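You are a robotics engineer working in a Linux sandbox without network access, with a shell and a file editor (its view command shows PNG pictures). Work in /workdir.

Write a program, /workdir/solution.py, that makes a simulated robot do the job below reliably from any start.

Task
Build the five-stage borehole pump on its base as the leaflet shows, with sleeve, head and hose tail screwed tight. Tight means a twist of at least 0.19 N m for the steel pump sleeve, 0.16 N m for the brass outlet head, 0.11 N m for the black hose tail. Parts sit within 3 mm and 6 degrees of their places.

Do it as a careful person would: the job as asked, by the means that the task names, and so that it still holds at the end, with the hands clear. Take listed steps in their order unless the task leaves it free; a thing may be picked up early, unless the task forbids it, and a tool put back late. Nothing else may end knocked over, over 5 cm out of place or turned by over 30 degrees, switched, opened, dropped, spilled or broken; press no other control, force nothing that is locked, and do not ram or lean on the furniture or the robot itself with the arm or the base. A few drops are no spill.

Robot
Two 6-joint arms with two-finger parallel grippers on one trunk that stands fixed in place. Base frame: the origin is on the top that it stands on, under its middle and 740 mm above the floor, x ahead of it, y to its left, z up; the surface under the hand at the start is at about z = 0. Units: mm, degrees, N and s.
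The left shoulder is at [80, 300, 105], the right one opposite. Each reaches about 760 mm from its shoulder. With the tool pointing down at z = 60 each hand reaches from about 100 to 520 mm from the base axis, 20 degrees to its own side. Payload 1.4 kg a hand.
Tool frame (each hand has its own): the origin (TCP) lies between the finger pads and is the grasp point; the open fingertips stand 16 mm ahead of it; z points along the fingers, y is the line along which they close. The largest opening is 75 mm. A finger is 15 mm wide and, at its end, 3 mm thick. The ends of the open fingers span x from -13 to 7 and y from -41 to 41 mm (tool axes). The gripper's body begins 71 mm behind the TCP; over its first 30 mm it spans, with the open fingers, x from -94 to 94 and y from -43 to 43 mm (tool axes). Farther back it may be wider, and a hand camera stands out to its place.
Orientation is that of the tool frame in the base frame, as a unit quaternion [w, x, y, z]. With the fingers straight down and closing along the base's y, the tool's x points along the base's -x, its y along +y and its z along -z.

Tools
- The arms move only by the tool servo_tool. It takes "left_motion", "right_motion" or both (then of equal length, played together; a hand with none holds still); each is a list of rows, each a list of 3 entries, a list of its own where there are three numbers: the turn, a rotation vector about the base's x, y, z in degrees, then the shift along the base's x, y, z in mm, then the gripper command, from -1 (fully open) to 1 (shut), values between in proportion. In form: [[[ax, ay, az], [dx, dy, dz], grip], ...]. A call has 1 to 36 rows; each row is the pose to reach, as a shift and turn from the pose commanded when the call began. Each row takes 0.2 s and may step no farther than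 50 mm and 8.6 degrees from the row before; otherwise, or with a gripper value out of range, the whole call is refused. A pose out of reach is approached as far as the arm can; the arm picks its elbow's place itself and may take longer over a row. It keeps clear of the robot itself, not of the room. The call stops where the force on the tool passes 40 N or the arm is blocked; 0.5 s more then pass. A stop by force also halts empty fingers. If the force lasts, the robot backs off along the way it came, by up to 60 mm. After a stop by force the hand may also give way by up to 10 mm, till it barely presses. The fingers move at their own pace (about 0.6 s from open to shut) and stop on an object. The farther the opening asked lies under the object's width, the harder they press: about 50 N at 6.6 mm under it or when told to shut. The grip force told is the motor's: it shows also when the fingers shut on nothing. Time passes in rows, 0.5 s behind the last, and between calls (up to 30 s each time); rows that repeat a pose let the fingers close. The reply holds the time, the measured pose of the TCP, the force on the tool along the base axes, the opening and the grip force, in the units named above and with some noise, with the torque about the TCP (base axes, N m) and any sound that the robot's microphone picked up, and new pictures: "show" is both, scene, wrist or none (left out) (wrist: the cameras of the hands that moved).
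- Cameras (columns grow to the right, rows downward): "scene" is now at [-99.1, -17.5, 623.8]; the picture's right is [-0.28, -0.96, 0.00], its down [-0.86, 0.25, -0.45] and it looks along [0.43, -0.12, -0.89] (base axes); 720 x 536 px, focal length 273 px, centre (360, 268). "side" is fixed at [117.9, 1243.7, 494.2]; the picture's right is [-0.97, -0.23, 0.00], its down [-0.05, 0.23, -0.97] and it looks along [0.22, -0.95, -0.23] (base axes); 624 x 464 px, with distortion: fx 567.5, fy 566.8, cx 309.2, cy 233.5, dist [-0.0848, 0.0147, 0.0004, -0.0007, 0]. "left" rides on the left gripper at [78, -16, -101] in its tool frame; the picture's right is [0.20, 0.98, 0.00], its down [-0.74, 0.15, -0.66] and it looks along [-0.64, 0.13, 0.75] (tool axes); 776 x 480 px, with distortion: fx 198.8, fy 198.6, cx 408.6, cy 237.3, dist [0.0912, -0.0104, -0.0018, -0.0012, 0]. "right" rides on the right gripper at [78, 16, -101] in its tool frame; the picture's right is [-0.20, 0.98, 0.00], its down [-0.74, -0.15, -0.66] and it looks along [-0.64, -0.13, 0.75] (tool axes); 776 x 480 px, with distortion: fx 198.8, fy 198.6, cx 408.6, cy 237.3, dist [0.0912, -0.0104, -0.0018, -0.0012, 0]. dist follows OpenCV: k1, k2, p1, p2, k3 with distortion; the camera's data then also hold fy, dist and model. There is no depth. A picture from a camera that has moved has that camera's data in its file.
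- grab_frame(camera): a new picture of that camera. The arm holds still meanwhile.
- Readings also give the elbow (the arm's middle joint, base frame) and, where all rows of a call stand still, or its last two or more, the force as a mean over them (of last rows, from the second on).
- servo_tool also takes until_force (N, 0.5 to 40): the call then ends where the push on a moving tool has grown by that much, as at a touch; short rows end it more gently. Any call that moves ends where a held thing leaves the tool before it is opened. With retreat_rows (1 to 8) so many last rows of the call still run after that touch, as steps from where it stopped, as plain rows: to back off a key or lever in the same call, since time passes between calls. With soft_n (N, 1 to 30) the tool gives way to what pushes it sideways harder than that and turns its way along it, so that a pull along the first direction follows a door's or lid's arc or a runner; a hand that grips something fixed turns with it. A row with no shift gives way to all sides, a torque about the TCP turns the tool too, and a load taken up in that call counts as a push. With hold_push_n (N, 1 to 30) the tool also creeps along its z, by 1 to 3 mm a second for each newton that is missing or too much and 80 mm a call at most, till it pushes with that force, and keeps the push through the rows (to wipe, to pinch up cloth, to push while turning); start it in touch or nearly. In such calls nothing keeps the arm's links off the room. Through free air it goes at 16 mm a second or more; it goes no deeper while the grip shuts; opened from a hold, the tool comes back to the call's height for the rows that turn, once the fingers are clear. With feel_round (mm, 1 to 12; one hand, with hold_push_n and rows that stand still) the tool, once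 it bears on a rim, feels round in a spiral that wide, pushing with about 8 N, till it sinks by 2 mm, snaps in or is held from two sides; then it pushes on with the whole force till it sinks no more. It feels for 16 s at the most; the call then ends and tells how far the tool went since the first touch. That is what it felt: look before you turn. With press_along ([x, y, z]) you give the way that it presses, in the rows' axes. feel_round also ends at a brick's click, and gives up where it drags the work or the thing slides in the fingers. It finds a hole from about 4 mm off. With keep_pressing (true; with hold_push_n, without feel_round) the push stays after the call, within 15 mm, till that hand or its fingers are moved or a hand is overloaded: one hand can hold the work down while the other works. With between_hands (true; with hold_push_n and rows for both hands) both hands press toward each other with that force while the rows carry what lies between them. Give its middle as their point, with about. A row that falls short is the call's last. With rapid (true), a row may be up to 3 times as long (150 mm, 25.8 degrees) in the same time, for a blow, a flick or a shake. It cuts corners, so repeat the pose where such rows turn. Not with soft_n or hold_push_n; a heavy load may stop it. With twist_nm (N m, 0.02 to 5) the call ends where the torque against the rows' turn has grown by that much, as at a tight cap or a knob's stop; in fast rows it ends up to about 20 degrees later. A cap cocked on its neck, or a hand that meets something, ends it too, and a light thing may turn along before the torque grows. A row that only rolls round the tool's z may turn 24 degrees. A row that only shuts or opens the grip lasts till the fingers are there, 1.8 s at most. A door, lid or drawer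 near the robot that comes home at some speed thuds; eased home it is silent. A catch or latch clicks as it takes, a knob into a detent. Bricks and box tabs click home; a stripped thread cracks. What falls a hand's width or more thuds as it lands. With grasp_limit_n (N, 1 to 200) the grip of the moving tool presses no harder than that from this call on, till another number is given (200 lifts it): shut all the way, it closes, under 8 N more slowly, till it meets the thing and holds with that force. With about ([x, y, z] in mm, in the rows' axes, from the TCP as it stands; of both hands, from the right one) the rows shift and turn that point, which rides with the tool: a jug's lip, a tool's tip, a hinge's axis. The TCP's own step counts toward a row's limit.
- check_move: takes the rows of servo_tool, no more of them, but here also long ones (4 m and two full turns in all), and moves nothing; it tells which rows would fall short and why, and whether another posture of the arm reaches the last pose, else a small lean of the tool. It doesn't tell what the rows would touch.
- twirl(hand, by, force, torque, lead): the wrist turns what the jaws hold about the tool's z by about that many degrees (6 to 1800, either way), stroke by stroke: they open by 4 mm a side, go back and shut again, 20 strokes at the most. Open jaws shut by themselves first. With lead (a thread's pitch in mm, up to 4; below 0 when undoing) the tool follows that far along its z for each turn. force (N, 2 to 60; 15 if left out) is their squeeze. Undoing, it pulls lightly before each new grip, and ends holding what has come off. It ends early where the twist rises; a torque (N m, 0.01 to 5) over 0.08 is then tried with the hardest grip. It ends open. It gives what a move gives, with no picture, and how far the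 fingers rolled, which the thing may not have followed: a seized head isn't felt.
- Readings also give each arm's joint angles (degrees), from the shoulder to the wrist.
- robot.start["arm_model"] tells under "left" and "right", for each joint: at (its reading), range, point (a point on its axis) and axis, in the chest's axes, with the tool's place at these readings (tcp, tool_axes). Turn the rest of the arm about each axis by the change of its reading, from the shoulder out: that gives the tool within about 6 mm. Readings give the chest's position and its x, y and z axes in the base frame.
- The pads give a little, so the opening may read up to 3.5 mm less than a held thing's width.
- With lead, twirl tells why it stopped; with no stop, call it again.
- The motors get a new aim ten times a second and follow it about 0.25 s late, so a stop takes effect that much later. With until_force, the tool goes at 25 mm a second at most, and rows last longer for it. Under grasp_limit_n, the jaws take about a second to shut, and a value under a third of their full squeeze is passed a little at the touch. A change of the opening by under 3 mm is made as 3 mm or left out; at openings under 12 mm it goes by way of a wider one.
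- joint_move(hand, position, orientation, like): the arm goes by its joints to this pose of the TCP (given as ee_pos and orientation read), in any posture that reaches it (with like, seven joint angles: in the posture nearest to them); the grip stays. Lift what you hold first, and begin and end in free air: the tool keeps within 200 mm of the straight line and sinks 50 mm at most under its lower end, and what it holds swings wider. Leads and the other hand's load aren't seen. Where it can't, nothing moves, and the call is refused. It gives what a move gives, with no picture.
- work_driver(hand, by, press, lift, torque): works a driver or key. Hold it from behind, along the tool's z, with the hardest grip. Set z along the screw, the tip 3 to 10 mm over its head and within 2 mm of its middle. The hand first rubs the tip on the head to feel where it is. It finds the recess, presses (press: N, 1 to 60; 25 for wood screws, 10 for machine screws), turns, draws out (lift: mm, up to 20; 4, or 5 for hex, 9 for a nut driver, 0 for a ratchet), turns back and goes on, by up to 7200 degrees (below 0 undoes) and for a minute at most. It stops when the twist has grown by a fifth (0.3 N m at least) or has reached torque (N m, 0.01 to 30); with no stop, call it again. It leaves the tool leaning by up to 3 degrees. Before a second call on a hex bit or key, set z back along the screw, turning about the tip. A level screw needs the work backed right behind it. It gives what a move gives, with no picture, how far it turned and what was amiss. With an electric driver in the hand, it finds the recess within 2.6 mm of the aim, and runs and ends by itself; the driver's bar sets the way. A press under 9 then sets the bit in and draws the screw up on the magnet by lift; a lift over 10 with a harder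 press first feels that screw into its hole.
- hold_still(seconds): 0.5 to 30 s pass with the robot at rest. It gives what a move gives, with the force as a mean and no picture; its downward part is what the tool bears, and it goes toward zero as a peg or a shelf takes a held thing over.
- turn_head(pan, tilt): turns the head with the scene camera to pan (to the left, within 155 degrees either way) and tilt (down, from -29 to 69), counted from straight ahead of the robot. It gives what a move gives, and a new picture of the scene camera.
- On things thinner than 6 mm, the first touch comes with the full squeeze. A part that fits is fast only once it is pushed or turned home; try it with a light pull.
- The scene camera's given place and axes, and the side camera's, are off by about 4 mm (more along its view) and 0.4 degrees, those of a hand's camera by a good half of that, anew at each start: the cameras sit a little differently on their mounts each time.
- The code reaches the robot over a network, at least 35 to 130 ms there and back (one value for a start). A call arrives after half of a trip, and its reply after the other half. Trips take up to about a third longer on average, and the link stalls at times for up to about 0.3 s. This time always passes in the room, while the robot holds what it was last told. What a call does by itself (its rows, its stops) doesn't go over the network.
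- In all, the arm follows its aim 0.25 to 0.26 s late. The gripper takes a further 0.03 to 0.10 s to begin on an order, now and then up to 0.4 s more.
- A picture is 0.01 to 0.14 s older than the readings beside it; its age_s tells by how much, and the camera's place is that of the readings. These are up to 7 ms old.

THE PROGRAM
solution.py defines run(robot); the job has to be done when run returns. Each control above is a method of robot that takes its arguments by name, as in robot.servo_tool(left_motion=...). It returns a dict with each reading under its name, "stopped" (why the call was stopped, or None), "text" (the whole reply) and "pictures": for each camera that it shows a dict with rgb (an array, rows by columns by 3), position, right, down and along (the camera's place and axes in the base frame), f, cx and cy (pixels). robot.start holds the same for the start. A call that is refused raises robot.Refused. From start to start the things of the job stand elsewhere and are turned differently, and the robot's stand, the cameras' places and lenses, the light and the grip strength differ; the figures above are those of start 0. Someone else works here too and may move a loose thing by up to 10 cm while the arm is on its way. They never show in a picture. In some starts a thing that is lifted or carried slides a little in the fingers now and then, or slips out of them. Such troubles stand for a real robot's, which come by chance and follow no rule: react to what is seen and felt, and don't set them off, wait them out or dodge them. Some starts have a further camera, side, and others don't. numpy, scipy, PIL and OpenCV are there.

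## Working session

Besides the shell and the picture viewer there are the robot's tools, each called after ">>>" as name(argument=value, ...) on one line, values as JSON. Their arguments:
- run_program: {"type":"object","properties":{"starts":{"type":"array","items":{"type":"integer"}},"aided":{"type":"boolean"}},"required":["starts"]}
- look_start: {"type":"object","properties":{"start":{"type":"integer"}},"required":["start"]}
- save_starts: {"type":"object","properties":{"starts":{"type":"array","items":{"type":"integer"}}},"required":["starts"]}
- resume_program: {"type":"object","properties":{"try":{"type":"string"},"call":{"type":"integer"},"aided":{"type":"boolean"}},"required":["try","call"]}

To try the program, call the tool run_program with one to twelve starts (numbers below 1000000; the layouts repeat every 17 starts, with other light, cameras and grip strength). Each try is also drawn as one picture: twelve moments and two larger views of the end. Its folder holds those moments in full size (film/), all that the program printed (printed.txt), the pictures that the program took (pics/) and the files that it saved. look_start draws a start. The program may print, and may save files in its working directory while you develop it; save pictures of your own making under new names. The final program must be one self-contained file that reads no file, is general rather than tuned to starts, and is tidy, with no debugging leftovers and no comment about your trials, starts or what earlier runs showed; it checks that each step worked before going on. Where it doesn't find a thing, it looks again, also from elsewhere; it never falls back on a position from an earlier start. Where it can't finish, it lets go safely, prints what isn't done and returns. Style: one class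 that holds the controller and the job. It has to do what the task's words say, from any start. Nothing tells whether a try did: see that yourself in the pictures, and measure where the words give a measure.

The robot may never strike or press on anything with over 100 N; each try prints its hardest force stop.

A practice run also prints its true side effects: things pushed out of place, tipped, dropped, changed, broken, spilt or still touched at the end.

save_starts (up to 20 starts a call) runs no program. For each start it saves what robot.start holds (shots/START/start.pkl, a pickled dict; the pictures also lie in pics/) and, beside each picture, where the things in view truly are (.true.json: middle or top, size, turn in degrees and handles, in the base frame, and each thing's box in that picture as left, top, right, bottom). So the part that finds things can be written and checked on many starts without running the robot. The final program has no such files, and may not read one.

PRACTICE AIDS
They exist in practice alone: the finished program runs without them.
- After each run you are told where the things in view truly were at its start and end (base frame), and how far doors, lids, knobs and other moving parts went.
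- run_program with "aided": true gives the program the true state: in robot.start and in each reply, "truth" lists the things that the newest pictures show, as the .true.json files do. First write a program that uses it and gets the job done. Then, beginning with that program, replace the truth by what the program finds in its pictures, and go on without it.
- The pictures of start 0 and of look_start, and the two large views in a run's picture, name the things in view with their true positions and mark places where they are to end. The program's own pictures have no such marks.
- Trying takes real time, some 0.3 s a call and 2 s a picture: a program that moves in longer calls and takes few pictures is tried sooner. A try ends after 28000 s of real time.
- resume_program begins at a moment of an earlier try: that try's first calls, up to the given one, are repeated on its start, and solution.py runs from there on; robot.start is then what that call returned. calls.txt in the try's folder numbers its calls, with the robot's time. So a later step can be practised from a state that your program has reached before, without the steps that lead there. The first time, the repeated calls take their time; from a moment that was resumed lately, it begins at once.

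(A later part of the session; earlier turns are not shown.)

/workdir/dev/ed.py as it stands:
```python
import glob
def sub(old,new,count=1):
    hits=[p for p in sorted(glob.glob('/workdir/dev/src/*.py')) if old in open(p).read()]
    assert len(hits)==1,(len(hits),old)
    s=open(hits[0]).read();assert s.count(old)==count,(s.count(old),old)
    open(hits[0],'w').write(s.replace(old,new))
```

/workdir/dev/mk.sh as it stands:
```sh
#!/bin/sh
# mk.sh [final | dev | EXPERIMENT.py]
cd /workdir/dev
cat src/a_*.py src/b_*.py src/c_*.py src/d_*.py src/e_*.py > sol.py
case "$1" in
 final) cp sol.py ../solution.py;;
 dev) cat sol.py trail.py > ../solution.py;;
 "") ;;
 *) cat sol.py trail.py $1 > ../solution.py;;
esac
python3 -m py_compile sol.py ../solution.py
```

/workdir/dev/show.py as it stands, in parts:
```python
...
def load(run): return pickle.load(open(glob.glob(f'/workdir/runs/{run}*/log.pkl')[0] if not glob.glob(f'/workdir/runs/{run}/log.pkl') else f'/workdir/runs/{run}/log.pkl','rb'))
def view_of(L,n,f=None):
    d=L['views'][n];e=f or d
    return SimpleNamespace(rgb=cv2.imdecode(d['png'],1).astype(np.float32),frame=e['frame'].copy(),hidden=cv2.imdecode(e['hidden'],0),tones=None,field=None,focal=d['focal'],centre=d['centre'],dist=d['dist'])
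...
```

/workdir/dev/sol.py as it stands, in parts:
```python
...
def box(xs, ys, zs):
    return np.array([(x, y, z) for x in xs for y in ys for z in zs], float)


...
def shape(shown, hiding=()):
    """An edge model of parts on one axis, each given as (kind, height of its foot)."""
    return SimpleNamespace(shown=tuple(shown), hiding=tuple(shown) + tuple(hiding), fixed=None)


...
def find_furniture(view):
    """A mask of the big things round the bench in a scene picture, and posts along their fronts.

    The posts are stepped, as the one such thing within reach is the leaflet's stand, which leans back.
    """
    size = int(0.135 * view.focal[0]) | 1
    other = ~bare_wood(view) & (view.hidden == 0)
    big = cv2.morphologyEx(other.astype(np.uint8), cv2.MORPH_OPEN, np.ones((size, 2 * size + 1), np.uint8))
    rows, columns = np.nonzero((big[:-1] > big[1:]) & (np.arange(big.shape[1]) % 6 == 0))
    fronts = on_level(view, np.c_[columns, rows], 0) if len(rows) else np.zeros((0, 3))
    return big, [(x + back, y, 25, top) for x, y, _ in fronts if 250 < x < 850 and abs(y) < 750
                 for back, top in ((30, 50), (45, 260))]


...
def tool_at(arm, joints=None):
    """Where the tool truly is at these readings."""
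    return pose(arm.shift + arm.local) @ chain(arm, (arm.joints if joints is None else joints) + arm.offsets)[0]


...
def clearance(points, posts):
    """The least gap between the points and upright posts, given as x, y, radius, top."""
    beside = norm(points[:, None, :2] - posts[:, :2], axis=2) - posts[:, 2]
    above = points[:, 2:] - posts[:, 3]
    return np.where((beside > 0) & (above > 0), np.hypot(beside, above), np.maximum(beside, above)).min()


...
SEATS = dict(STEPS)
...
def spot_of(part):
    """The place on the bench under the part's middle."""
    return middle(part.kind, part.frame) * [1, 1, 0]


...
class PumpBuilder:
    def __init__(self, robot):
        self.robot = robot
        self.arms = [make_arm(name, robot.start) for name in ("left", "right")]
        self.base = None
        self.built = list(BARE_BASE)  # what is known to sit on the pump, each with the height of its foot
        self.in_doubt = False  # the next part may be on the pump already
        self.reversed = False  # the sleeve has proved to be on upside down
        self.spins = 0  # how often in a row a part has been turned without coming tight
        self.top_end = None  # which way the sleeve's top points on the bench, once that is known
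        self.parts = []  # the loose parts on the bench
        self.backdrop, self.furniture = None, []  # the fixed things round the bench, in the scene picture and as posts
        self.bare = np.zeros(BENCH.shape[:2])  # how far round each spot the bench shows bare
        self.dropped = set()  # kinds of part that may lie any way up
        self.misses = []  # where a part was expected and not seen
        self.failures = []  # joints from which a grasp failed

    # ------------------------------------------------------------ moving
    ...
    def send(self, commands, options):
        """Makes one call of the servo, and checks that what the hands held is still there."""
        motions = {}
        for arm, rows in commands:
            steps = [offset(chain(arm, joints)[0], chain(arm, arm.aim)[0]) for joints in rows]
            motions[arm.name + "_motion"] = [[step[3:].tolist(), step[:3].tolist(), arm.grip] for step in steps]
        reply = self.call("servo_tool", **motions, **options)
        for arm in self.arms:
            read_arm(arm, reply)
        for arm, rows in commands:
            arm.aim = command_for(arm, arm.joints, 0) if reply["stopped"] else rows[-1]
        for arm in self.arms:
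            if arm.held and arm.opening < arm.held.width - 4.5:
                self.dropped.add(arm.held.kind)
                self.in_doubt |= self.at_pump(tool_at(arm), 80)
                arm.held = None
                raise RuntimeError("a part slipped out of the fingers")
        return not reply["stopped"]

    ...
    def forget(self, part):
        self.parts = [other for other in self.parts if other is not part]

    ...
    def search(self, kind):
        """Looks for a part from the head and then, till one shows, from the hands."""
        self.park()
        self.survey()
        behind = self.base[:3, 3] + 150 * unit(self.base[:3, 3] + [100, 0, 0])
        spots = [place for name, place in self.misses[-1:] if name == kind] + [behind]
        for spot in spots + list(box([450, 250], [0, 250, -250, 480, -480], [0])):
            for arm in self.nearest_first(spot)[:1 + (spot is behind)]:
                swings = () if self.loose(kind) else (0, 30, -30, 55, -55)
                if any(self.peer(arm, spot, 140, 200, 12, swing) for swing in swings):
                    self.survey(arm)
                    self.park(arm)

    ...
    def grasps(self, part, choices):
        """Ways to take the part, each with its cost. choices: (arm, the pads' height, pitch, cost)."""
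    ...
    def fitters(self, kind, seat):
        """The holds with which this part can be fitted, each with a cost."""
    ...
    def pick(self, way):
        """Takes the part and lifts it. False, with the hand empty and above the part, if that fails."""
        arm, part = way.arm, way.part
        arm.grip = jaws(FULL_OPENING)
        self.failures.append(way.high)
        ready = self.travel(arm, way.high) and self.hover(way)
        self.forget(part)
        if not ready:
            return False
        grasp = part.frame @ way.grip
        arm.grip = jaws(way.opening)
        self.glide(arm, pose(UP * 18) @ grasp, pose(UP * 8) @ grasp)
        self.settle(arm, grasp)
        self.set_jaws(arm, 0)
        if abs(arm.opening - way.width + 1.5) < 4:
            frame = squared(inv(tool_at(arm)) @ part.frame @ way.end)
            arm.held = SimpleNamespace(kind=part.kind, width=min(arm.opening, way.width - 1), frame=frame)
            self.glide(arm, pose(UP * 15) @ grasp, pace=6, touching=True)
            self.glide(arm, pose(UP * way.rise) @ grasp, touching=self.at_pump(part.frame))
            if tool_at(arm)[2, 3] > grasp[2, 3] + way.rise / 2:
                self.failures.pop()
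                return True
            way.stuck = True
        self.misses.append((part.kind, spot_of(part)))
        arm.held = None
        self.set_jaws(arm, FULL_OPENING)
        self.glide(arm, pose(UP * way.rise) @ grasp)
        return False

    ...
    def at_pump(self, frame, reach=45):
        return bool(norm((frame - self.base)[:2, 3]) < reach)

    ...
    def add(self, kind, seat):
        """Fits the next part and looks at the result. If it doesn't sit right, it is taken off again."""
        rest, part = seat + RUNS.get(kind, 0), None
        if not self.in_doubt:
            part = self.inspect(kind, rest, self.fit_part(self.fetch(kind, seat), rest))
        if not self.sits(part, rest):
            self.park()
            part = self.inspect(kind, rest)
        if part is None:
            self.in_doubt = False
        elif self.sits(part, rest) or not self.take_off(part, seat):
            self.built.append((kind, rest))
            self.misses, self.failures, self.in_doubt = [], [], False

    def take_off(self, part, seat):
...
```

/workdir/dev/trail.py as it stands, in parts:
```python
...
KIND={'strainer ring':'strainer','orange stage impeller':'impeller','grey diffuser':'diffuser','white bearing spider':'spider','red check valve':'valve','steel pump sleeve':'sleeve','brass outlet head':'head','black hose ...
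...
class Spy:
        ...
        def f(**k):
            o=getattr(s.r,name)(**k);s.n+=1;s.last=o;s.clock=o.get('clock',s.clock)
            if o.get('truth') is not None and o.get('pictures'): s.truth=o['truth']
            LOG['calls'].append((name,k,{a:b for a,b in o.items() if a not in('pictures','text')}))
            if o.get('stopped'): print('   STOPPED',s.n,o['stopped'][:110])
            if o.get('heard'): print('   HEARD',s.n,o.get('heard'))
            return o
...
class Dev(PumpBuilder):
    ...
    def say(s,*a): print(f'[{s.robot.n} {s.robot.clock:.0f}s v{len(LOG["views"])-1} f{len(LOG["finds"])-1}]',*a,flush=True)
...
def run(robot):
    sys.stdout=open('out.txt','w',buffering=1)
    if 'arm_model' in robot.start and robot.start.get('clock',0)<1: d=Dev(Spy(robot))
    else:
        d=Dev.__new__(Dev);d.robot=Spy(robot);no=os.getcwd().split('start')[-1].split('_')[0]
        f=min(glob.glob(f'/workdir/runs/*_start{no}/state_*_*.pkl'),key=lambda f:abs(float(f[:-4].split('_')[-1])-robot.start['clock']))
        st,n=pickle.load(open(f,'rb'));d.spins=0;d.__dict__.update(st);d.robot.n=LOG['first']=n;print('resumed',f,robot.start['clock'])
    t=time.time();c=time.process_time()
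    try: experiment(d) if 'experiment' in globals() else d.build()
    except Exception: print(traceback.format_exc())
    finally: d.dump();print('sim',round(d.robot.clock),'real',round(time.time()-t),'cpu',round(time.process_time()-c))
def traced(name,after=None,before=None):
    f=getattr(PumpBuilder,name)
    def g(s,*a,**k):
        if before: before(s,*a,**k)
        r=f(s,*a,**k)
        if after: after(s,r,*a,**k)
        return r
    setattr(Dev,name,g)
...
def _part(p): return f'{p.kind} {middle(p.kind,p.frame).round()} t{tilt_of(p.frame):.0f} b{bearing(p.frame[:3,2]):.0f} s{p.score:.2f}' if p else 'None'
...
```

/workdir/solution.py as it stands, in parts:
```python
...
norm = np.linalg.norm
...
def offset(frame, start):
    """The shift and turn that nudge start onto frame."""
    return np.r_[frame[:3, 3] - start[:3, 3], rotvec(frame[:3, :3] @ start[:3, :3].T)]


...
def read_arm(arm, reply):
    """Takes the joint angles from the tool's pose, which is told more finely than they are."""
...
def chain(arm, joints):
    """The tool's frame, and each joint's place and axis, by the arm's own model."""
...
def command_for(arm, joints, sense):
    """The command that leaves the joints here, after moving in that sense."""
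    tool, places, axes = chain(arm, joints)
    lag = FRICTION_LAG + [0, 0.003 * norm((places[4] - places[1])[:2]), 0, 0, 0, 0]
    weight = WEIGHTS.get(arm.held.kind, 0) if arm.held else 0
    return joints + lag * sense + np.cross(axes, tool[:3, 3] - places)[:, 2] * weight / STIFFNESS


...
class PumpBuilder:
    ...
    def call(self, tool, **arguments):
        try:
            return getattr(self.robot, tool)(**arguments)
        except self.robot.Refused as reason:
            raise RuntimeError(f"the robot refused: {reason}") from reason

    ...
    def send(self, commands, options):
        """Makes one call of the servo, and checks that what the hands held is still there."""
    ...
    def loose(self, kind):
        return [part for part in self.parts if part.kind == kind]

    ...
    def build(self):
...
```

```bash
cd /workdir/dev; export OMP_NUM_THREADS=1; cp -r src old/src_6; cat > p2.py <<'EOF'
from ed import sub
sub('''    rows, columns = np.nonzero((big[:-1] > big[1:]) & (np.arange(big.shape[1]) % 6 == 0))
''','''    feet = cv2.morphologyEx(np.uint8(big[:-1] > big[1:]), cv2.MORPH_OPEN, np.ones((1, 3), np.uint8))
    rows, columns = np.nonzero(feet & (np.arange(big.shape[1]) % 4 == 0))
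''')
sub('''    return big, [(x + back, y, 25, top) for x, y, _ in fronts if 250 < x < 850 and abs(y) < 750
                 for back, top in ((30, 50), (45, 260))]
''','''    return big, [(x + back, y, 13, 2.5 * (back + 13)) for x, y, _ in fronts for back in range(13, 110, 22)
                 if 250 < x < 830 - back and abs(y) < 750]
''')
sub('''        self.failures = []  # joints from which a grasp failed
''','''        self.last_seen = []  # where the part that is wanted now was, before it went missing
        self.failures = []  # joints from which a grasp failed
''')
sub('''                self.in_doubt |= self.at_pump(tool_at(arm), 80)
''','''                self.last_seen = [tool_at(arm)[:3, 3] * [1, 1, 0]]
                self.in_doubt |= self.at_pump(tool_at(arm), 80)
''')
sub('''        spots = [place for name, place in self.misses[-1:] if name == kind] + [behind]
        for spot in spots + list(box([450, 250], [0, 250, -250, 480, -480], [0])):
''','''        for spot in [*self.last_seen, behind, *box([450, 250], [0, 250, -250, 480, -480], [0])]:
''')
sub('''        self.forget(part)
        if not ready:
''','''        self.forget(part)
        self.last_seen = [spot_of(part)]
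        if not ready:
''')
sub('''            self.misses, self.failures, self.in_doubt = [], [], False
''','''            self.misses, self.last_seen, self.failures, self.in_doubt = [], [], [], False
''')
EOF
python3 p2.py; ./mk.sh; cat > t78.py <<'EOF'
import glob,sys
from show import *
for run in sorted(glob.glob('/workdir/runs/036_start*'))+['/workdir/runs/034_start357','/workdir/runs/034_start358','/workdir/runs/034_start360','/workdir/runs/034_start363','/workdir/runs/034_start368']:
    L=load(run.split('/')[-1]);n=[i for i,v in enumerate(L['views']) if v['cam']=='scene'][0]
    big,F=find_furniture(view_of(L,n));F=np.array(F);A=F[(F[:,3]<70)&(F[:,0]<740)];A=A[np.argsort(A[:,1])]
    st,_=pickle.load(open(sorted(glob.glob(run+'/state_*'),key=lambda f:int(f.split('_')[-2]))[1],'rb'))
    d=PumpBuilder.__new__(PumpBuilder);d.__dict__.update(st);by=d.base[1,3];old=d.furniture
    o=[]
    for p in d.parts:
        if clearance(spot_of(p)[None],F)<90:
            c=[]
            for d.furniture in (old,list(map(tuple,F))):
                c.append(round(min((w.cost for w in d.grasps(p,d.fitters(p.kind,SEATS[p.kind]))),default=-1)))
            o.append((p.kind,spot_of(p)[:2].round().tolist(),c))
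    print(run[-3:],len(F),len(old),'x',np.percentile(A[:,0]-13,[0,50,100]).round(),'y',(A[[0,-1],1]-by).round(),'gap',np.diff(A[:,1]).max().round(),o,flush=True)
EOF
python3 t78.py
```

```text
376 267 158 x [577. 577. 581.] y [-122.  287.] gap 12.0 [('head', [502.0, -116.0], [29, 29]), ('strainer', [584.0, 372.0], [30, 25])]
378 271 142 x [561. 561. 569.] y [-185.  226.] gap 13.0 [('diffuser', [476.0, -91.0], [45, 45]), ('impeller', [581.0, 192.0], [33, 31])]
379 203 134 x [544. 544. 576.] y [-202.  224.] gap 14.0 [('sleeve', [469.0, 17.0], [103, 103]), ('head', [464.0, 166.0], [25, 25]), ('valve', [489.0, -146.0], [22, 22])]
381 271 158 x [575. 576. 588.] y [-194.  230.] gap 12.0 [('head', [680.0, -296.0], [68, 49])]
382 364 170 x [577. 577. 578.] y [-229.  177.] gap 10.0 []
383 385 174 x [574. 574. 585.] y [-209.  211.] gap 10.0 [('strainer', [621.0, 268.0], [35, 31]), ('impeller', [495.0, 88.0], [24, 24])]
384 350 162 x [577. 577. 585.] y [-161.  254.] gap 12.0 [('diffuser', [501.0, -77.0], [26, 26]), ('valve', [626.0, -156.0], [46, 35])]
386 296 170 x [582. 582. 586.] y [-152.  263.] gap 11.0 [('impeller', [590.0, 342.0], [39, 26])]
387 363 168 x [530. 530. 551.] y [-186.  220.] gap 11.0 [('spider', [449.0, 149.0], [23, 23]), ('strainer', [551.0, 287.0], [29, 25]), ('diffuser', [455.0, -115.0], [29, 29]), ('diffuser', [521.0, -269.0], [22, 22])]
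388 322 162 x [576. 577. 588.] y [-248.  164.] gap 12.0 [('tail', [590.0, -313.0], [31, 31])]
389 420 188 x [382. 588. 707.] y [-468.  772.] gap 418.0 [('diffuser', [543.0, -571.0], [27, 22])]
390 331 142 x [558. 558. 663.] y [-459.   87.] gap 67.0 [('impeller', [488.0, -43.0], [26, 26]), ('tail', [491.0, -277.0], [20, 20])]
357 263 154 x [552. 553. 568.] y [-232.  183.] gap 12.0 [('head', [472.0, 61.0], [35, 35]), ('impeller', [484.0, -56.0], [30, 29])]
358 307 162 x [563. 564. 571.] y [-114.  293.] gap 11.0 [('impeller', [490.0, 28.0], [26, 26]), ('impeller', [490.0, 116.0], [23, 23]), ('diffuser', [483.0, -57.0], [43, 43])]
360 344 158 x [573. 573. 577.] y [-193.  221.] gap 11.0 [('impeller', [486.0, 66.0], [24, 24]), ('impeller', [510.0, 160.0], [23, 23]), ('impeller', [518.0, 241.0], [24, 24])]
363 231 138 x [575. 575. 575.] y [-201.  204.] gap 13.0 [('impeller', [523.0, -136.0], [30, 27]), ('impeller', [506.0, 15.0], [26, 26])]
368 306 140 x [561. 561. 562.] y [-257.  153.] gap 12.0 [('strainer', [481.0, 124.0], [22, 22]), ('diffuser', [513.0, -347.0], [25, 25]), ('tail', [493.0, -140.0], [22, 22])]
```

```bash
cd /workdir/dev; cat > x22.py <<'EOF'

def experiment(d):
    no=int(os.getcwd().split('start')[-1].split('_')[0])
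    if not hasattr(d,'plan'):
        rng=np.random.default_rng(no)
        d.plan={k:rng.uniform(.1,.95) for k in (1+2*rng.integers(5),2+2*rng.integers(5),[0,11,12,13,14,15][no%6])};d.sabotage=0
    d.say('plan',d.plan);d.build()
_travel0=Dev.travel
def _travel(s,arm,goal):
    if arm.held and sys._getframe(1).f_code.co_name=='bring': s.sabotage=s.plan.pop(len(s.built)-2,0)
    return _travel0(s,arm,goal)
Dev.travel=_travel
def _send(s,commands,options):
    if not s.sabotage: return PumpBuilder.send(s,commands,options)
    (arm,rows),=commands;k=int(s.sabotage*(len(rows)-2));s.sabotage=0;rows=rows[:k+3]
    steps=[offset(chain(arm,j)[0],chain(arm,arm.aim)[0]) for j in rows]
    o=s.call('servo_tool',**{arm.name+'_motion':[[t[3:].tolist(),t[:3].tolist(),arm.grip if i<k else -1.] for i,t in enumerate(steps)]})
    read_arm(arm,o);arm.aim=command_for(arm,arm.joints,0) if o['stopped'] else rows[-1];arm.grip=-1.
    s.say(' DROP',arm.held.kind,chain(arm,rows[k])[0][:3,3].round());arm.held.width=200;s.watch=arm.held.kind
    return PumpBuilder.send(s,[(arm,[arm.aim])],{})
Dev.send=_send
def _sv(s,r,arm=None):
    if arm: s.say(' HAND SURVEY',arm.name,len(s.parts))
    elif getattr(s,'watch',0):
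        s.say('  LIES',[(t['centre'],t['tilt']) for t in s.robot.truth or [] if KIND.get(t['name'])==s.watch and (norm(np.array(t['centre'][:2])-s.base[:2,3])>4 or t['tilt']>3)],[_part(p) for p in s.loose(s.watch)]);s.watch=0
traced('survey',_sv)
EOF
sed -i "s/d.spins=0;d.__dict__/d.spins=0;d.last_seen=[];d.__dict__/" trail.py; ./mk.sh x22.py
```

```text
(no output)
```

>>> run_program(starts=[204,205,206,207,208,209,210,211,212,213,214,215], aided=true)

```text
start 204: the program ran to its end; ended at 2318 s after 964 calls; force stops 0; side effects: none; picture: runs/037_start204/film.png
truly, at the start (base frame, mm): strainer ring middle [620.0, 354.0, 15.0], turned -159.0 degrees; orange stage impeller middle [477.0, -60.0, 9.0], turned 16.0 degrees; grey diffuser middle [241.0, -212.0, 10.0], turned -24.0 degrees; orange stage impeller middle [331.0, 183.0, 9.0], turned 170.0 degrees; grey diffuser middle [384.0, -138.0, 10.0], turned -103.0 degrees; orange stage impeller middle [370.0, 257.0, 9.0], turned 167.0 degrees; grey diffuser middle [352.0, -476.0, 10.0], turned 175.0 degrees; orange stage impeller middle [376.0, 111.0, 9.0], turned -81.0 degrees; grey diffuser middle [408.0, -392.0, 10.0], turned -75.0 degrees; orange stage impeller middle [299.0, 82.0, 9.0], turned -155.0 degrees; grey diffuser middle [466.0, -256.0, 10.0], turned 17.0 degrees; white bearing spider middle [515.0, 268.0, 6.0], turned -93.0 degrees; red check valve middle [322.0, -351.0, 13.0], turned -140.0 degrees; steel pump sleeve middle [240.0, -19.0, 30.0], turned -163.0 degrees; brass outlet head middle [466.0, 57.0, 19.0], turned -85.0 degrees; black hose tail middle [215.0, -310.0, 23.0], turned -154.0 degrees
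truly, at the end (base frame, mm): strainer ring middle [370.0, -20.0, 47.0], turned 150.0 degrees; orange stage impeller middle [370.0, -20.0, 81.0], turned 30.0 degrees; grey diffuser middle [370.0, -19.0, 138.0], turned -42.0 degrees; orange stage impeller middle [370.0, -20.0, 100.0], turned 147.0 degrees; grey diffuser middle [370.0, -19.0, 119.0], turned -111.0 degrees; orange stage impeller middle [370.0, -20.0, 157.0], turned -150.0 degrees; grey diffuser middle [371.0, -20.0, 81.0], turned -112.0 degrees; orange stage impeller middle [370.0, -20.0, 138.0], turned -90.0 degrees; grey diffuser middle [370.0, -20.0, 100.0], turned -13.0 degrees; orange stage impeller middle [370.0, -20.0, 119.0], turned -150.0 degrees; grey diffuser middle [369.0, -19.0, 157.0], turned -65.0 degrees; white bearing spider middle [370.0, -20.0, 173.0], turned -141.0 degrees; red check valve middle [369.0, -20.0, 221.0], turned -107.0 degrees; steel pump sleeve middle [370.0, -20.0, 126.0], turned 135.0 degrees; brass outlet head middle [370.0, -20.0, 201.0], turned -99.0 degrees; black hose tail middle [370.0, -20.0, 232.0], turned -172.0 degrees

start 205: the program ran to its end; ended at 2700 s after 1086 calls; force stops 0; side effects: none; picture: runs/037_start205/film.png
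truly, at the start (base frame, mm): strainer ring middle [464.0, 290.0, 15.0], turned -83.0 degrees; orange stage impeller middle [485.0, 35.0, 9.0], turned -45.0 degrees; grey diffuser middle [232.0, -266.0, 10.0], turned -111.0 degrees; orange stage impeller middle [370.0, 104.0, 9.0], turned 154.0 degrees; grey diffuser middle [175.0, -23.0, 10.0], turned -11.0 degrees; orange stage impeller middle [302.0, -108.0, 9.0], turned 78.0 degrees; grey diffuser middle [498.0, -317.0, 10.0], turned -125.0 degrees; orange stage impeller middle [485.0, 123.0, 9.0], turned -124.0 degrees; grey diffuser middle [272.0, 20.0, 10.0], turned 105.0 degrees; orange stage impeller middle [484.0, 394.0, 9.0], turned 130.0 degrees; grey diffuser middle [479.0, -51.0, 10.0], turned -15.0 degrees; white bearing spider middle [354.0, 201.0, 6.0], turned -171.0 degrees; red check valve middle [185.0, -118.0, 13.0], turned -46.0 degrees; steel pump sleeve middle [359.0, 363.0, 30.0], turned 35.0 degrees; brass outlet head middle [436.0, -198.0, 19.0], turned 67.0 degrees; black hose tail middle [422.0, -280.0, 23.0], turned 93.0 degrees
truly, at the end (base frame, mm): strainer ring middle [370.0, -19.0, 47.0], turned -151.0 degrees; orange stage impeller middle [370.0, -20.0, 100.0], turned -30.0 degrees; grey diffuser middle [369.0, -20.0, 157.0], turned -24.0 degrees; orange stage impeller middle [370.0, -20.0, 119.0], turned 150.0 degrees; orange stage impeller middle [370.0, -20.0, 138.0], turned 90.0 degrees; grey diffuser middle [370.0, -19.0, 119.0], turned -74.0 degrees; orange stage impeller middle [370.0, -20.0, 81.0], turned -148.0 degrees; grey diffuser middle [370.0, -19.0, 138.0], turned 88.0 degrees; orange stage impeller middle [370.0, -20.0, 157.0], turned 90.0 degrees;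 grey diffuser middle [370.0, -20.0, 81.0], turned 7.0 degrees; white bearing spider middle [370.0, -20.0, 173.0], turned 154.0 degrees; steel pump sleeve middle [370.0, -20.0, 126.0], turned 136.0 degrees; brass outlet head middle [370.0, -20.0, 201.0], turned 119.0 degrees; black hose tail middle [370.0, -20.0, 232.0], turned 135.0 degrees

start 206: the program ran to its end; ended at 2306 s after 995 calls; force stops 0; side effects: none; picture: runs/037_start206/film.png
truly, at the start (base frame, mm): strainer ring middle [576.0, 360.0, 15.0], turned 161.0 degrees; orange stage impeller middle [291.0, 51.0, 9.0], turned 86.0 degrees; grey diffuser middle [133.0, -34.0, 10.0], turned 129.0 degrees; orange stage impeller middle [239.0, 161.0, 9.0], turned -136.0 degrees; grey diffuser middle [220.0, 22.0, 10.0], turned 4.0 degrees; orange stage impeller middle [447.0, 434.0, 9.0], turned -129.0 degrees; grey diffuser middle [269.0, -322.0, 10.0], turned -27.0 degrees; orange stage impeller middle [165.0, 228.0, 9.0], turned -177.0 degrees; grey diffuser middle [401.0, -176.0, 10.0], turned -44.0 degrees; orange stage impeller middle [355.0, 341.0, 9.0], turned 2.0 degrees; grey diffuser middle [467.0, -441.0, 10.0], turned -140.0 degrees; white bearing spider middle [438.0, 235.0, 6.0], turned -152.0 degrees; red check valve middle [345.0, -99.0, 13.0], turned 158.0 degrees; steel pump sleeve middle [456.0, 92.0, 30.0], turned 29.0 degrees; brass outlet head middle [498.0, -126.0, 19.0], turned -112.0 degrees; black hose tail middle [492.0, -233.0, 23.0], turned -129.0 degrees
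truly, at the end (base frame, mm): strainer ring middle [370.0, -20.0, 47.0], turned 105.0 degrees; orange stage impeller middle [370.0, -20.0, 100.0], turned 90.0 degrees; orange stage impeller middle [370.0, -20.0, 138.0], turned -150.0 degrees; grey diffuser middle [370.0, -19.0, 101.0], turned -16.0 degrees; orange stage impeller middle [370.0, -20.0, 119.0], turned -150.0 degrees; grey diffuser middle [371.0, -19.0, 158.0], turned -4.0 degrees; orange stage impeller middle [370.0, -20.0, 157.0], turned 90.0 degrees; grey diffuser middle [370.0, -19.0, 82.0], turned -24.0 degrees; orange stage impeller middle [370.0, -20.0, 81.0], turned -30.0 degrees; grey diffuser middle [370.0, -19.0, 120.0], turned -78.0 degrees; white bearing spider middle [86.0, 10.0, 6.0], turned 31.0 degrees; red check valve middle [370.0, -20.0, 221.0], turned 110.0 degrees; steel pump sleeve middle [370.0, -20.0, 126.0], turned -60.0 degrees; brass outlet head middle [370.0, -20.0, 201.0], turned -90.0 degrees; black hose tail middle [370.0, -20.0, 232.0], turned -97.0 degrees; clear starter cover middle [410.0, 630.0, 40.0], turned -90.0 degrees

start 207: the program ran to its end; ended at 2526 s after 1085 calls; force stops 1, the hardest at 42 N; side effects: none; picture: runs/037_start207/film.png
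truly, at the start (base frame, mm): strainer ring middle [345.0, 435.0, 15.0], turned -51.0 degrees; orange stage impeller middle [180.0, 3.0, 9.0], turned 101.0 degrees; grey diffuser middle [480.0, -197.0, 10.0], turned 80.0 degrees; orange stage impeller middle [274.0, 155.0, 9.0], turned -3.0 degrees; grey diffuser middle [384.0, -242.0, 10.0], turned -163.0 degrees; orange stage impeller middle [515.0, 158.0, 9.0], turned 142.0 degrees; grey diffuser middle [223.0, -110.0, 10.0], turned -56.0 degrees; orange stage impeller middle [523.0, 239.0, 9.0], turned -172.0 degrees; grey diffuser middle [482.0, -464.0, 10.0], turned 4.0 degrees; orange stage impeller middle [490.0, 65.0, 9.0], turned 157.0 degrees; grey diffuser middle [510.0, -314.0, 10.0], turned -106.0 degrees; white bearing spider middle [620.0, 324.0, 6.0], turned 96.0 degrees; red check valve middle [347.0, -316.0, 13.0], turned -41.0 degrees; steel pump sleeve middle [323.0, 277.0, 30.0], turned -140.0 degrees; brass outlet head middle [479.0, -89.0, 19.0], turned 168.0 degrees; black hose tail middle [259.0, -405.0, 23.0], turned -79.0 degrees
truly, at the end (base frame, mm): strainer ring middle [370.0, -21.0, 47.0], turned -128.0 degrees; orange stage impeller middle [370.0, -20.0, 81.0], turned 92.0 degrees; grey diffuser middle [371.0, -20.0, 100.0], turned 110.0 degrees; grey diffuser middle [370.0, -19.0, 81.0], turned -132.0 degrees; orange stage impeller middle [370.0, -20.0, 119.0], turned 149.0 degrees; grey diffuser middle [370.0, -19.0, 157.0], turned -27.0 degrees; orange stage impeller middle [370.0, -20.0, 138.0], turned 150.0 degrees; grey diffuser middle [370.0, -19.0, 119.0], turned 65.0 degrees; orange stage impeller middle [370.0, -20.0, 157.0], turned -150.0 degrees; grey diffuser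 middle [370.0, -19.0, 138.0], turned -21.0 degrees; white bearing spider middle [370.0, -20.0, 173.0], turned 54.0 degrees; red check valve middle [370.0, -20.0, 221.0], turned 0.0 degrees; steel pump sleeve middle [370.0, -20.0, 126.0], turned 133.0 degrees; brass outlet head middle [370.0, -20.0, 201.0], turned 38.0 degrees; black hose tail middle [370.0, -20.0, 232.0], turned 11.0 degrees

start 208: the program ran to its end; ended at 2413 s after 1059 calls; force stops 0; side effects: none; picture: runs/037_start208/film.png
truly, at the start (base frame, mm): strainer ring middle [409.0, 316.0, 15.0], turned -162.0 degrees; orange stage impeller middle [578.0, 189.0, 9.0], turned -116.0 degrees; grey diffuser middle [217.0, -202.0, 10.0], turned 84.0 degrees; orange stage impeller middle [180.0, 165.0, 9.0], turned 54.0 degrees; grey diffuser middle [273.0, -349.0, 10.0], turned 25.0 degrees; orange stage impeller middle [296.0, 116.0, 9.0], turned 118.0 degrees; grey diffuser middle [414.0, -220.0, 10.0], turned 155.0 degrees; orange stage impeller middle [374.0, 198.0, 9.0], turned -33.0 degrees; grey diffuser middle [473.0, -93.0, 10.0], turned 120.0 degrees; orange stage impeller middle [407.0, 126.0, 9.0], turned 164.0 degrees; grey diffuser middle [408.0, -475.0, 10.0], turned 143.0 degrees; white bearing spider middle [285.0, -21.0, 6.0], turned -96.0 degrees; steel pump sleeve middle [398.0, 28.0, 64.0], turned -76.0 degrees; brass outlet head middle [444.0, -318.0, 19.0], turned 27.0 degrees; black hose tail middle [497.0, -464.0, 23.0], turned -48.0 degrees; clear starter cover middle [410.0, 530.0, 40.0], turned -90.0 degrees
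truly, at the end (base frame, mm): strainer ring middle [370.0, -119.0, 47.0], turned 141.0 degrees; orange stage impeller middle [370.0, -120.0, 138.0], turned -150.0 degrees; grey diffuser middle [370.0, -119.0, 157.0], turned 60.0 degrees; grey diffuser middle [370.0, -119.0, 138.0], turned 96.0 degrees; grey diffuser middle [370.0, -120.0, 81.0], turned 166.0 degrees; orange stage impeller middle [370.0, -120.0, 119.0], turned -33.0 degrees; grey diffuser middle [370.0, -120.0, 100.0], turned 161.0 degrees; orange stage impeller middle [370.0, -120.0, 157.0], turned 30.0 degrees; grey diffuser middle [370.0, -120.0, 119.0], turned -166.0 degrees; white bearing spider middle [370.0, -120.0, 173.0], turned -98.0 degrees; steel pump sleeve middle [370.0, -120.0, 126.0], turned -96.0 degrees; brass outlet head middle [370.0, -120.0, 201.0], turned 55.0 degrees; black hose tail middle [370.0, -120.0, 232.0], turned 2.0 degrees; clear starter cover middle [410.0, 530.0, 40.0], turned -90.0 degrees

start 209: the program ran to its end; ended at 2908 s after 1169 calls; force stops 0; side effects: none; picture: runs/037_start209/film.png
truly, at the start (base frame, mm): strainer ring middle [392.0, 376.0, 15.0], turned 9.0 degrees; orange stage impeller middle [211.0, 98.0, 9.0], turned -139.0 degrees; grey diffuser middle [253.0, -229.0, 10.0], turned -60.0 degrees; orange stage impeller middle [65.0, 126.0, 9.0], turned -40.0 degrees; grey diffuser middle [393.0, -108.0, 10.0], turned -83.0 degrees; orange stage impeller middle [249.0, -130.0, 9.0], turned -7.0 degrees; grey diffuser middle [279.0, -1.0, 10.0], turned -52.0 degrees; orange stage impeller middle [277.0, 180.0, 9.0], turned -39.0 degrees; grey diffuser middle [358.0, -235.0, 10.0], turned -156.0 degrees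; orange stage impeller middle [360.0, 187.0, 9.0], turned -165.0 degrees; grey diffuser middle [464.0, -439.0, 10.0], turned 8.0 degrees; white bearing spider middle [379.0, 73.0, 6.0], turned 6.0 degrees; red check valve middle [483.0, -145.0, 13.0], turned -86.0 degrees; steel pump sleeve middle [463.0, 19.0, 30.0], turned 90.0 degrees; brass outlet head middle [453.0, 161.0, 19.0], turned 164.0 degrees; black hose tail middle [168.0, -153.0, 23.0], turned -12.0 degrees
truly, at the end (base frame, mm): strainer ring middle [371.0, -20.0, 47.0], turned -58.0 degrees; orange stage impeller middle [370.0, -20.0, 100.0], turned -150.0 degrees; grey diffuser middle [370.0, -21.0, 138.0], turned -54.0 degrees; orange stage impeller middle [370.0, -20.0, 138.0], turned -151.0 degrees; grey diffuser middle [370.0, -20.0, 81.0], turned -132.0 degrees; orange stage impeller middle [370.0, -20.0, 119.0], turned 28.0 degrees; grey diffuser middle [370.0, -20.0, 157.0], turned -91.0 degrees; grey diffuser middle [370.0, -20.0, 119.0], turned -133.0 degrees; orange stage impeller middle [370.0, -20.0, 81.0], turned 151.0 degrees; grey diffuser middle [370.0, -21.0, 100.0], turned -16.0 degrees; white bearing spider middle [370.0, -20.0, 173.0], turned 17.0 degrees; red check valve middle [370.0, -21.0, 221.0], turned -64.0 degrees; steel pump sleeve middle [370.0, -20.0, 126.0], turned 76.0 degrees; brass outlet head middle [370.0, -20.0, 201.0], turned 137.0 degrees; black hose tail middle [370.0, -20.0, 232.0], turned 16.0 degrees; clear starter cover middle [410.0, 630.0, 40.0], turned -90.0 degrees

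start 210: the program ran to its end; ended at 2343 s after 1011 calls; force stops 0; side effects: none; picture: runs/037_start210/film.png
truly, at the start (base frame, mm): strainer ring middle [505.0, 234.0, 15.0], turned 92.0 degrees; orange stage impeller middle [425.0, 181.0, 9.0], turned 169.0 degrees; grey diffuser middle [142.0, -190.0, 10.0], turned 176.0 degrees; orange stage impeller middle [392.0, 275.0, 9.0], turned 174.0 degrees; grey diffuser middle [372.0, -285.0, 10.0], turned -152.0 degrees; orange stage impeller middle [519.0, -144.0, 9.0], turned 62.0 degrees; grey diffuser middle [247.0, -90.0, 10.0], turned -58.0 degrees; orange stage impeller middle [500.0, 8.0, 9.0], turned -127.0 degrees; grey diffuser middle [332.0, -486.0, 10.0], turned 158.0 degrees; orange stage impeller middle [322.0, 332.0, 9.0], turned 52.0 degrees; grey diffuser middle [207.0, -272.0, 10.0], turned 5.0 degrees; white bearing spider middle [128.0, -40.0, 6.0], turned 113.0 degrees; red check valve middle [325.0, -375.0, 13.0], turned -155.0 degrees; steel pump sleeve middle [163.0, 170.0, 30.0], turned -122.0 degrees; brass outlet head middle [345.0, -176.0, 19.0], turned -147.0 degrees; black hose tail middle [457.0, -229.0, 23.0], turned 8.0 degrees
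truly, at the end (base frame, mm):

start 211: the program ran to its end; ended at 2781 s after 1207 calls; force stops 0; side effects: none; picture: runs/037_start211/film.png
truly, at the start (base frame, mm): strainer ring middle [365.0, 261.0, 15.0], turned -34.0 degrees; orange stage impeller middle [332.0, 140.0, 9.0], turned 7.0 degrees; grey diffuser middle [194.0, -76.0, 10.0], turned 73.0 degrees; orange stage impeller middle [164.0, 181.0, 9.0], turned 42.0 degrees; grey diffuser middle [205.0, 63.0, 10.0], turned 47.0 degrees; orange stage impeller middle [365.0, 60.0, 9.0], turned -170.0 degrees; grey diffuser middle [333.0, -249.0, 10.0], turned 26.0 degrees; orange stage impeller middle [459.0, 177.0, 9.0], turned -86.0 degrees; grey diffuser middle [207.0, -229.0, 10.0], turned -165.0 degrees; orange stage impeller middle [370.0, 361.0, 9.0], turned -35.0 degrees; grey diffuser middle [426.0, -157.0, 10.0], turned -147.0 degrees; white bearing spider middle [196.0, 269.0, 6.0], turned 21.0 degrees; red check valve middle [422.0, -310.0, 13.0], turned -142.0 degrees; steel pump sleeve middle [465.0, 19.0, 30.0], turned -69.0 degrees; brass outlet head middle [673.0, -295.0, 19.0], turned -102.0 degrees; black hose tail middle [387.0, -464.0, 23.0], turned 124.0 degrees
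truly, at the end (base frame, mm): strainer ring middle [370.0, -20.0, 47.0], turned -67.0 degrees; orange stage impeller middle [370.0, -20.0, 157.0], turned 150.0 degrees; grey diffuser middle [370.0, -20.0, 119.0], turned 72.0 degrees; orange stage impeller middle [370.0, -20.0, 138.0], turned 30.0 degrees; grey diffuser middle [370.0, -20.0, 100.0], turned 52.0 degrees; orange stage impeller middle [370.0, -20.0, 100.0], turned -150.0 degrees; grey diffuser middle [370.0, -20.0, 138.0], turned 37.0 degrees; orange stage impeller middle [370.0, -20.0, 119.0], turned -90.0 degrees; orange stage impeller middle [370.0, -20.0, 81.0], turned -90.0 degrees; grey diffuser middle [369.0, -21.0, 81.0], turned -127.0 degrees; white bearing spider middle [370.0, -20.0, 173.0], turned -81.0 degrees; red check valve middle [371.0, -20.0, 221.0], turned -99.0 degrees; steel pump sleeve middle [370.0, -20.0, 126.0], turned -148.0 degrees; brass outlet head middle [370.0, -20.0, 201.0], turned -100.0 degrees; black hose tail middle [370.0, -20.0, 232.0], turned -165.0 degrees; clear starter cover middle [410.0, 630.0, 40.0], turned -90.0 degrees

start 212: the program ran to its end; ended at 4274 s after 1761 calls; force stops 0; side effects: none; picture: runs/037_start212/film.png
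truly, at the start (base frame, mm): strainer ring middle [211.0, 340.0, 15.0], turned -90.0 degrees; orange stage impeller middle [342.0, -165.0, 9.0], turned -31.0 degrees; grey diffuser middle [242.0, 132.0, 10.0], turned 103.0 degrees; orange stage impeller middle [252.0, -112.0, 9.0], turned -167.0 degrees; grey diffuser middle [439.0, -388.0, 10.0], turned 63.0 degrees; orange stage impeller middle [575.0, 315.0, 9.0], turned 64.0 degrees; grey diffuser middle [198.0, 32.0, 10.0], turned 115.0 degrees; orange stage impeller middle [335.0, 215.0, 9.0], turned 107.0 degrees; grey diffuser middle [345.0, -248.0, 10.0], turned 4.0 degrees; orange stage impeller middle [292.0, 281.0, 9.0], turned -5.0 degrees; grey diffuser middle [237.0, -341.0, 10.0], turned 164.0 degrees; white bearing spider middle [437.0, 226.0, 6.0], turned -87.0 degrees; red check valve middle [539.0, -31.0, 13.0], turned 103.0 degrees; steel pump sleeve middle [418.0, 75.0, 30.0], turned -15.0 degrees; brass outlet head middle [465.0, -81.0, 19.0], turned 176.0 degrees; black hose tail middle [472.0, -191.0, 23.0], turned 105.0 degrees
truly, at the end (base frame, mm): strainer ring middle [370.0, -20.0, 47.0], turned 136.0 degrees; orange stage impeller middle [370.0, -20.0, 157.0], turned -92.0 degrees; orange stage impeller middle [370.0, -20.0, 100.0], turned -153.0 degrees; grey diffuser middle [370.0, -21.0, 157.0], turned 18.0 degrees; orange stage impeller middle [370.0, -20.0, 119.0], turned 25.0 degrees; grey diffuser middle [370.0, -20.0, 100.0], turned 139.0 degrees; orange stage impeller middle [370.0, -20.0, 81.0], turned 90.0 degrees; grey diffuser middle [370.0, -20.0, 81.0], turned 25.0 degrees; orange stage impeller middle [370.0, -20.0, 138.0], turned -35.0 degrees; grey diffuser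 middle [370.0, -21.0, 138.0], turned -116.0 degrees; white bearing spider middle [370.0, -20.0, 173.0], turned 87.0 degrees; steel pump sleeve middle [370.0, -20.0, 126.0], turned -158.0 degrees; brass outlet head middle [370.0, -20.0, 201.0], turned -179.0 degrees; black hose tail middle [370.0, -20.0, 232.0], turned 136.0 degrees; clear starter cover middle [410.0, 630.0, 40.0], turned -90.0 degrees

start 213: the program ran to its end; ended at 3044 s after 1120 calls; force stops 0; side effects: none; picture: runs/037_start213/film.png
truly, at the start (base frame, mm): strainer ring middle [618.0, 269.0, 15.0], turned -60.0 degrees; orange stage impeller middle [477.0, -48.0, 9.0], turned -66.0 degrees; grey diffuser middle [262.0, -165.0, 10.0], turned 61.0 degrees; orange stage impeller middle [274.0, 169.0, 9.0], turned 164.0 degrees; grey diffuser middle [557.0, -349.0, 10.0], turned 153.0 degrees; orange stage impeller middle [495.0, 91.0, 9.0], turned -87.0 degrees; grey diffuser middle [455.0, -160.0, 10.0], turned -43.0 degrees; orange stage impeller middle [310.0, 361.0, 9.0], turned 9.0 degrees; grey diffuser middle [301.0, -307.0, 10.0], turned -82.0 degrees; orange stage impeller middle [325.0, 275.0, 9.0], turned -96.0 degrees; grey diffuser middle [505.0, -441.0, 10.0], turned 35.0 degrees; white bearing spider middle [452.0, 226.0, 6.0], turned 90.0 degrees; red check valve middle [371.0, -261.0, 13.0], turned 129.0 degrees; steel pump sleeve middle [185.0, -8.0, 30.0], turned -44.0 degrees; brass outlet head middle [188.0, -254.0, 19.0], turned -101.0 degrees; black hose tail middle [478.0, -330.0, 23.0], turned 11.0 degrees
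truly, at the end (base frame, mm): strainer ring middle [370.0, -20.0, 47.0], turned -74.0 degrees; orange stage impeller middle [370.0, -20.0, 100.0], turned -90.0 degrees; grey diffuser middle [369.0, -20.0, 138.0], turned 104.0 degrees; orange stage impeller middle [370.0, -20.0, 138.0], turned 150.0 degrees; grey diffuser middle [370.0, -20.0, 119.0], turned -154.0 degrees; orange stage impeller middle [370.0, -20.0, 81.0], turned -30.0 degrees; grey diffuser middle [370.0, -20.0, 81.0], turned -20.0 degrees; orange stage impeller middle [370.0, -20.0, 119.0], turned -28.0 degrees; grey diffuser middle [370.0, -20.0, 157.0], turned -102.0 degrees; orange stage impeller middle [370.0, -20.0, 157.0], turned -150.0 degrees; grey diffuser middle [370.0, -20.0, 100.0], turned 98.0 degrees; white bearing spider middle [370.0, -20.0, 173.0], turned 50.0 degrees; red check valve middle [369.0, -20.0, 221.0], turned 163.0 degrees; steel pump sleeve middle [370.0, -20.0, 126.0], turned 129.0 degrees; brass outlet head middle [370.0, -20.0, 201.0], turned -130.0 degrees; black hose tail middle [370.0, -20.0, 232.0], turned 54.0 degrees

start 214: the program ran to its end; ended at 3475 s after 1512 calls; force stops 0; side effects: none; picture: runs/037_start214/film.png
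truly, at the start (base frame, mm): strainer ring middle [432.0, 223.0, 15.0], turned 180.0 degrees; orange stage impeller middle [194.0, -96.0, 9.0], turned -2.0 degrees; grey diffuser middle [375.0, -97.0, 10.0], turned 55.0 degrees; orange stage impeller middle [345.0, 168.0, 9.0], turned 151.0 degrees; grey diffuser middle [502.0, -70.0, 10.0], turned -82.0 degrees; orange stage impeller middle [291.0, 71.0, 9.0], turned -180.0 degrees; grey diffuser middle [468.0, 46.0, 10.0], turned 12.0 degrees; orange stage impeller middle [186.0, 212.0, 9.0], turned -156.0 degrees; grey diffuser middle [475.0, 130.0, 10.0], turned -27.0 degrees; orange stage impeller middle [269.0, 282.0, 9.0], turned -29.0 degrees; grey diffuser middle [308.0, -234.0, 10.0], turned 123.0 degrees; white bearing spider middle [408.0, 489.0, 6.0], turned -94.0 degrees; red check valve middle [626.0, -147.0, 13.0], turned -6.0 degrees; steel pump sleeve middle [582.0, 451.0, 30.0], turned -86.0 degrees; brass outlet head middle [556.0, -321.0, 19.0], turned -81.0 degrees; black hose tail middle [438.0, -273.0, 23.0], turned 122.0 degrees
truly, at the end (base frame, mm): strainer ring middle [370.0, 80.0, 47.0], turned 158.0 degrees; grey diffuser middle [369.0, 80.0, 157.0], turned 51.0 degrees; orange stage impeller middle [370.0, 80.0, 157.0], turned -151.0 degrees; grey diffuser middle [370.0, 80.0, 81.0], turned -122.0 degrees; orange stage impeller middle [370.0, 80.0, 138.0], turned 146.0 degrees; grey diffuser middle [370.0, 80.0, 138.0], turned -43.0 degrees; orange stage impeller middle [370.0, 80.0, 119.0], turned -155.0 degrees; grey diffuser middle [370.0, 79.0, 100.0], turned -24.0 degrees; orange stage impeller middle [370.0, 80.0, 100.0], turned -34.0 degrees; white bearing spider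 middle [370.0, 80.0, 173.0], turned 173.0 degrees; steel pump sleeve middle [370.0, 80.0, 126.0], turned -108.0 degrees; brass outlet head middle [370.0, 80.0, 201.0], turned -118.0 degrees; black hose tail middle [370.0, 80.0, 232.0], turned 163.0 degrees

start 215: the program ran to its end; ended at 2085 s after 919 calls; force stops 0; side effects: none; picture: runs/037_start215/film.png
truly, at the start (base frame, mm): strainer ring middle [488.0, 121.0, 15.0], turned -11.0 degrees; orange stage impeller middle [156.0, 13.0, 9.0], turned -5.0 degrees; grey diffuser middle [363.0, -165.0, 10.0], turned -115.0 degrees; orange stage impeller middle [270.0, 297.0, 9.0], turned -92.0 degrees; grey diffuser middle [196.0, -305.0, 10.0], turned -163.0 degrees; orange stage impeller middle [590.0, 291.0, 9.0], turned 19.0 degrees; grey diffuser middle [521.0, -350.0, 10.0], turned 84.0 degrees; orange stage impeller middle [392.0, 164.0, 9.0], turned 18.0 degrees; grey diffuser middle [249.0, -76.0, 10.0], turned 179.0 degrees; orange stage impeller middle [220.0, 149.0, 9.0], turned 12.0 degrees; grey diffuser middle [467.0, -435.0, 10.0], turned -157.0 degrees; white bearing spider middle [291.0, 64.0, 6.0], turned 34.0 degrees; red check valve middle [145.0, -129.0, 13.0], turned 0.0 degrees; steel pump sleeve middle [438.0, 312.0, 30.0], turned 124.0 degrees; brass outlet head middle [333.0, -285.0, 19.0], turned 140.0 degrees; black hose tail middle [500.0, -144.0, 23.0], turned -62.0 degrees
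truly, at the end (base frame, mm): strainer ring middle [371.0, -20.0, 47.0], turned -39.0 degrees; orange stage impeller middle [370.0, -20.0, 100.0], turned 30.0 degrees; grey diffuser middle [370.0, -20.0, 81.0], turned -93.0 degrees; orange stage impeller middle [370.0, -20.0, 119.0], turned -149.0 degrees; grey diffuser middle [369.0, -19.0, 157.0], turned -80.0 degrees; orange stage impeller middle [370.0, -20.0, 157.0], turned -90.0 degrees; grey diffuser middle [370.0, -19.0, 138.0], turned 118.0 degrees; orange stage impeller middle [370.0, -20.0, 81.0], turned 28.0 degrees; grey diffuser middle [371.0, -19.0, 100.0], turned 160.0 degrees; orange stage impeller middle [370.0, -20.0, 138.0], turned -30.0 degrees; grey diffuser middle [370.0, -19.0, 119.0], turned -94.0 degrees; white bearing spider middle [370.0, -20.0, 173.0], turned 29.0 degrees; red check valve middle [371.0, -20.0, 221.0], turned 37.0 degrees; steel pump sleeve middle [370.0, -20.0, 126.0], turned 134.0 degrees; brass outlet head middle [370.0, -20.0, 201.0], turned -176.0 degrees; black hose tail middle [370.0, -20.0, 232.0], turned -18.0 degrees
```

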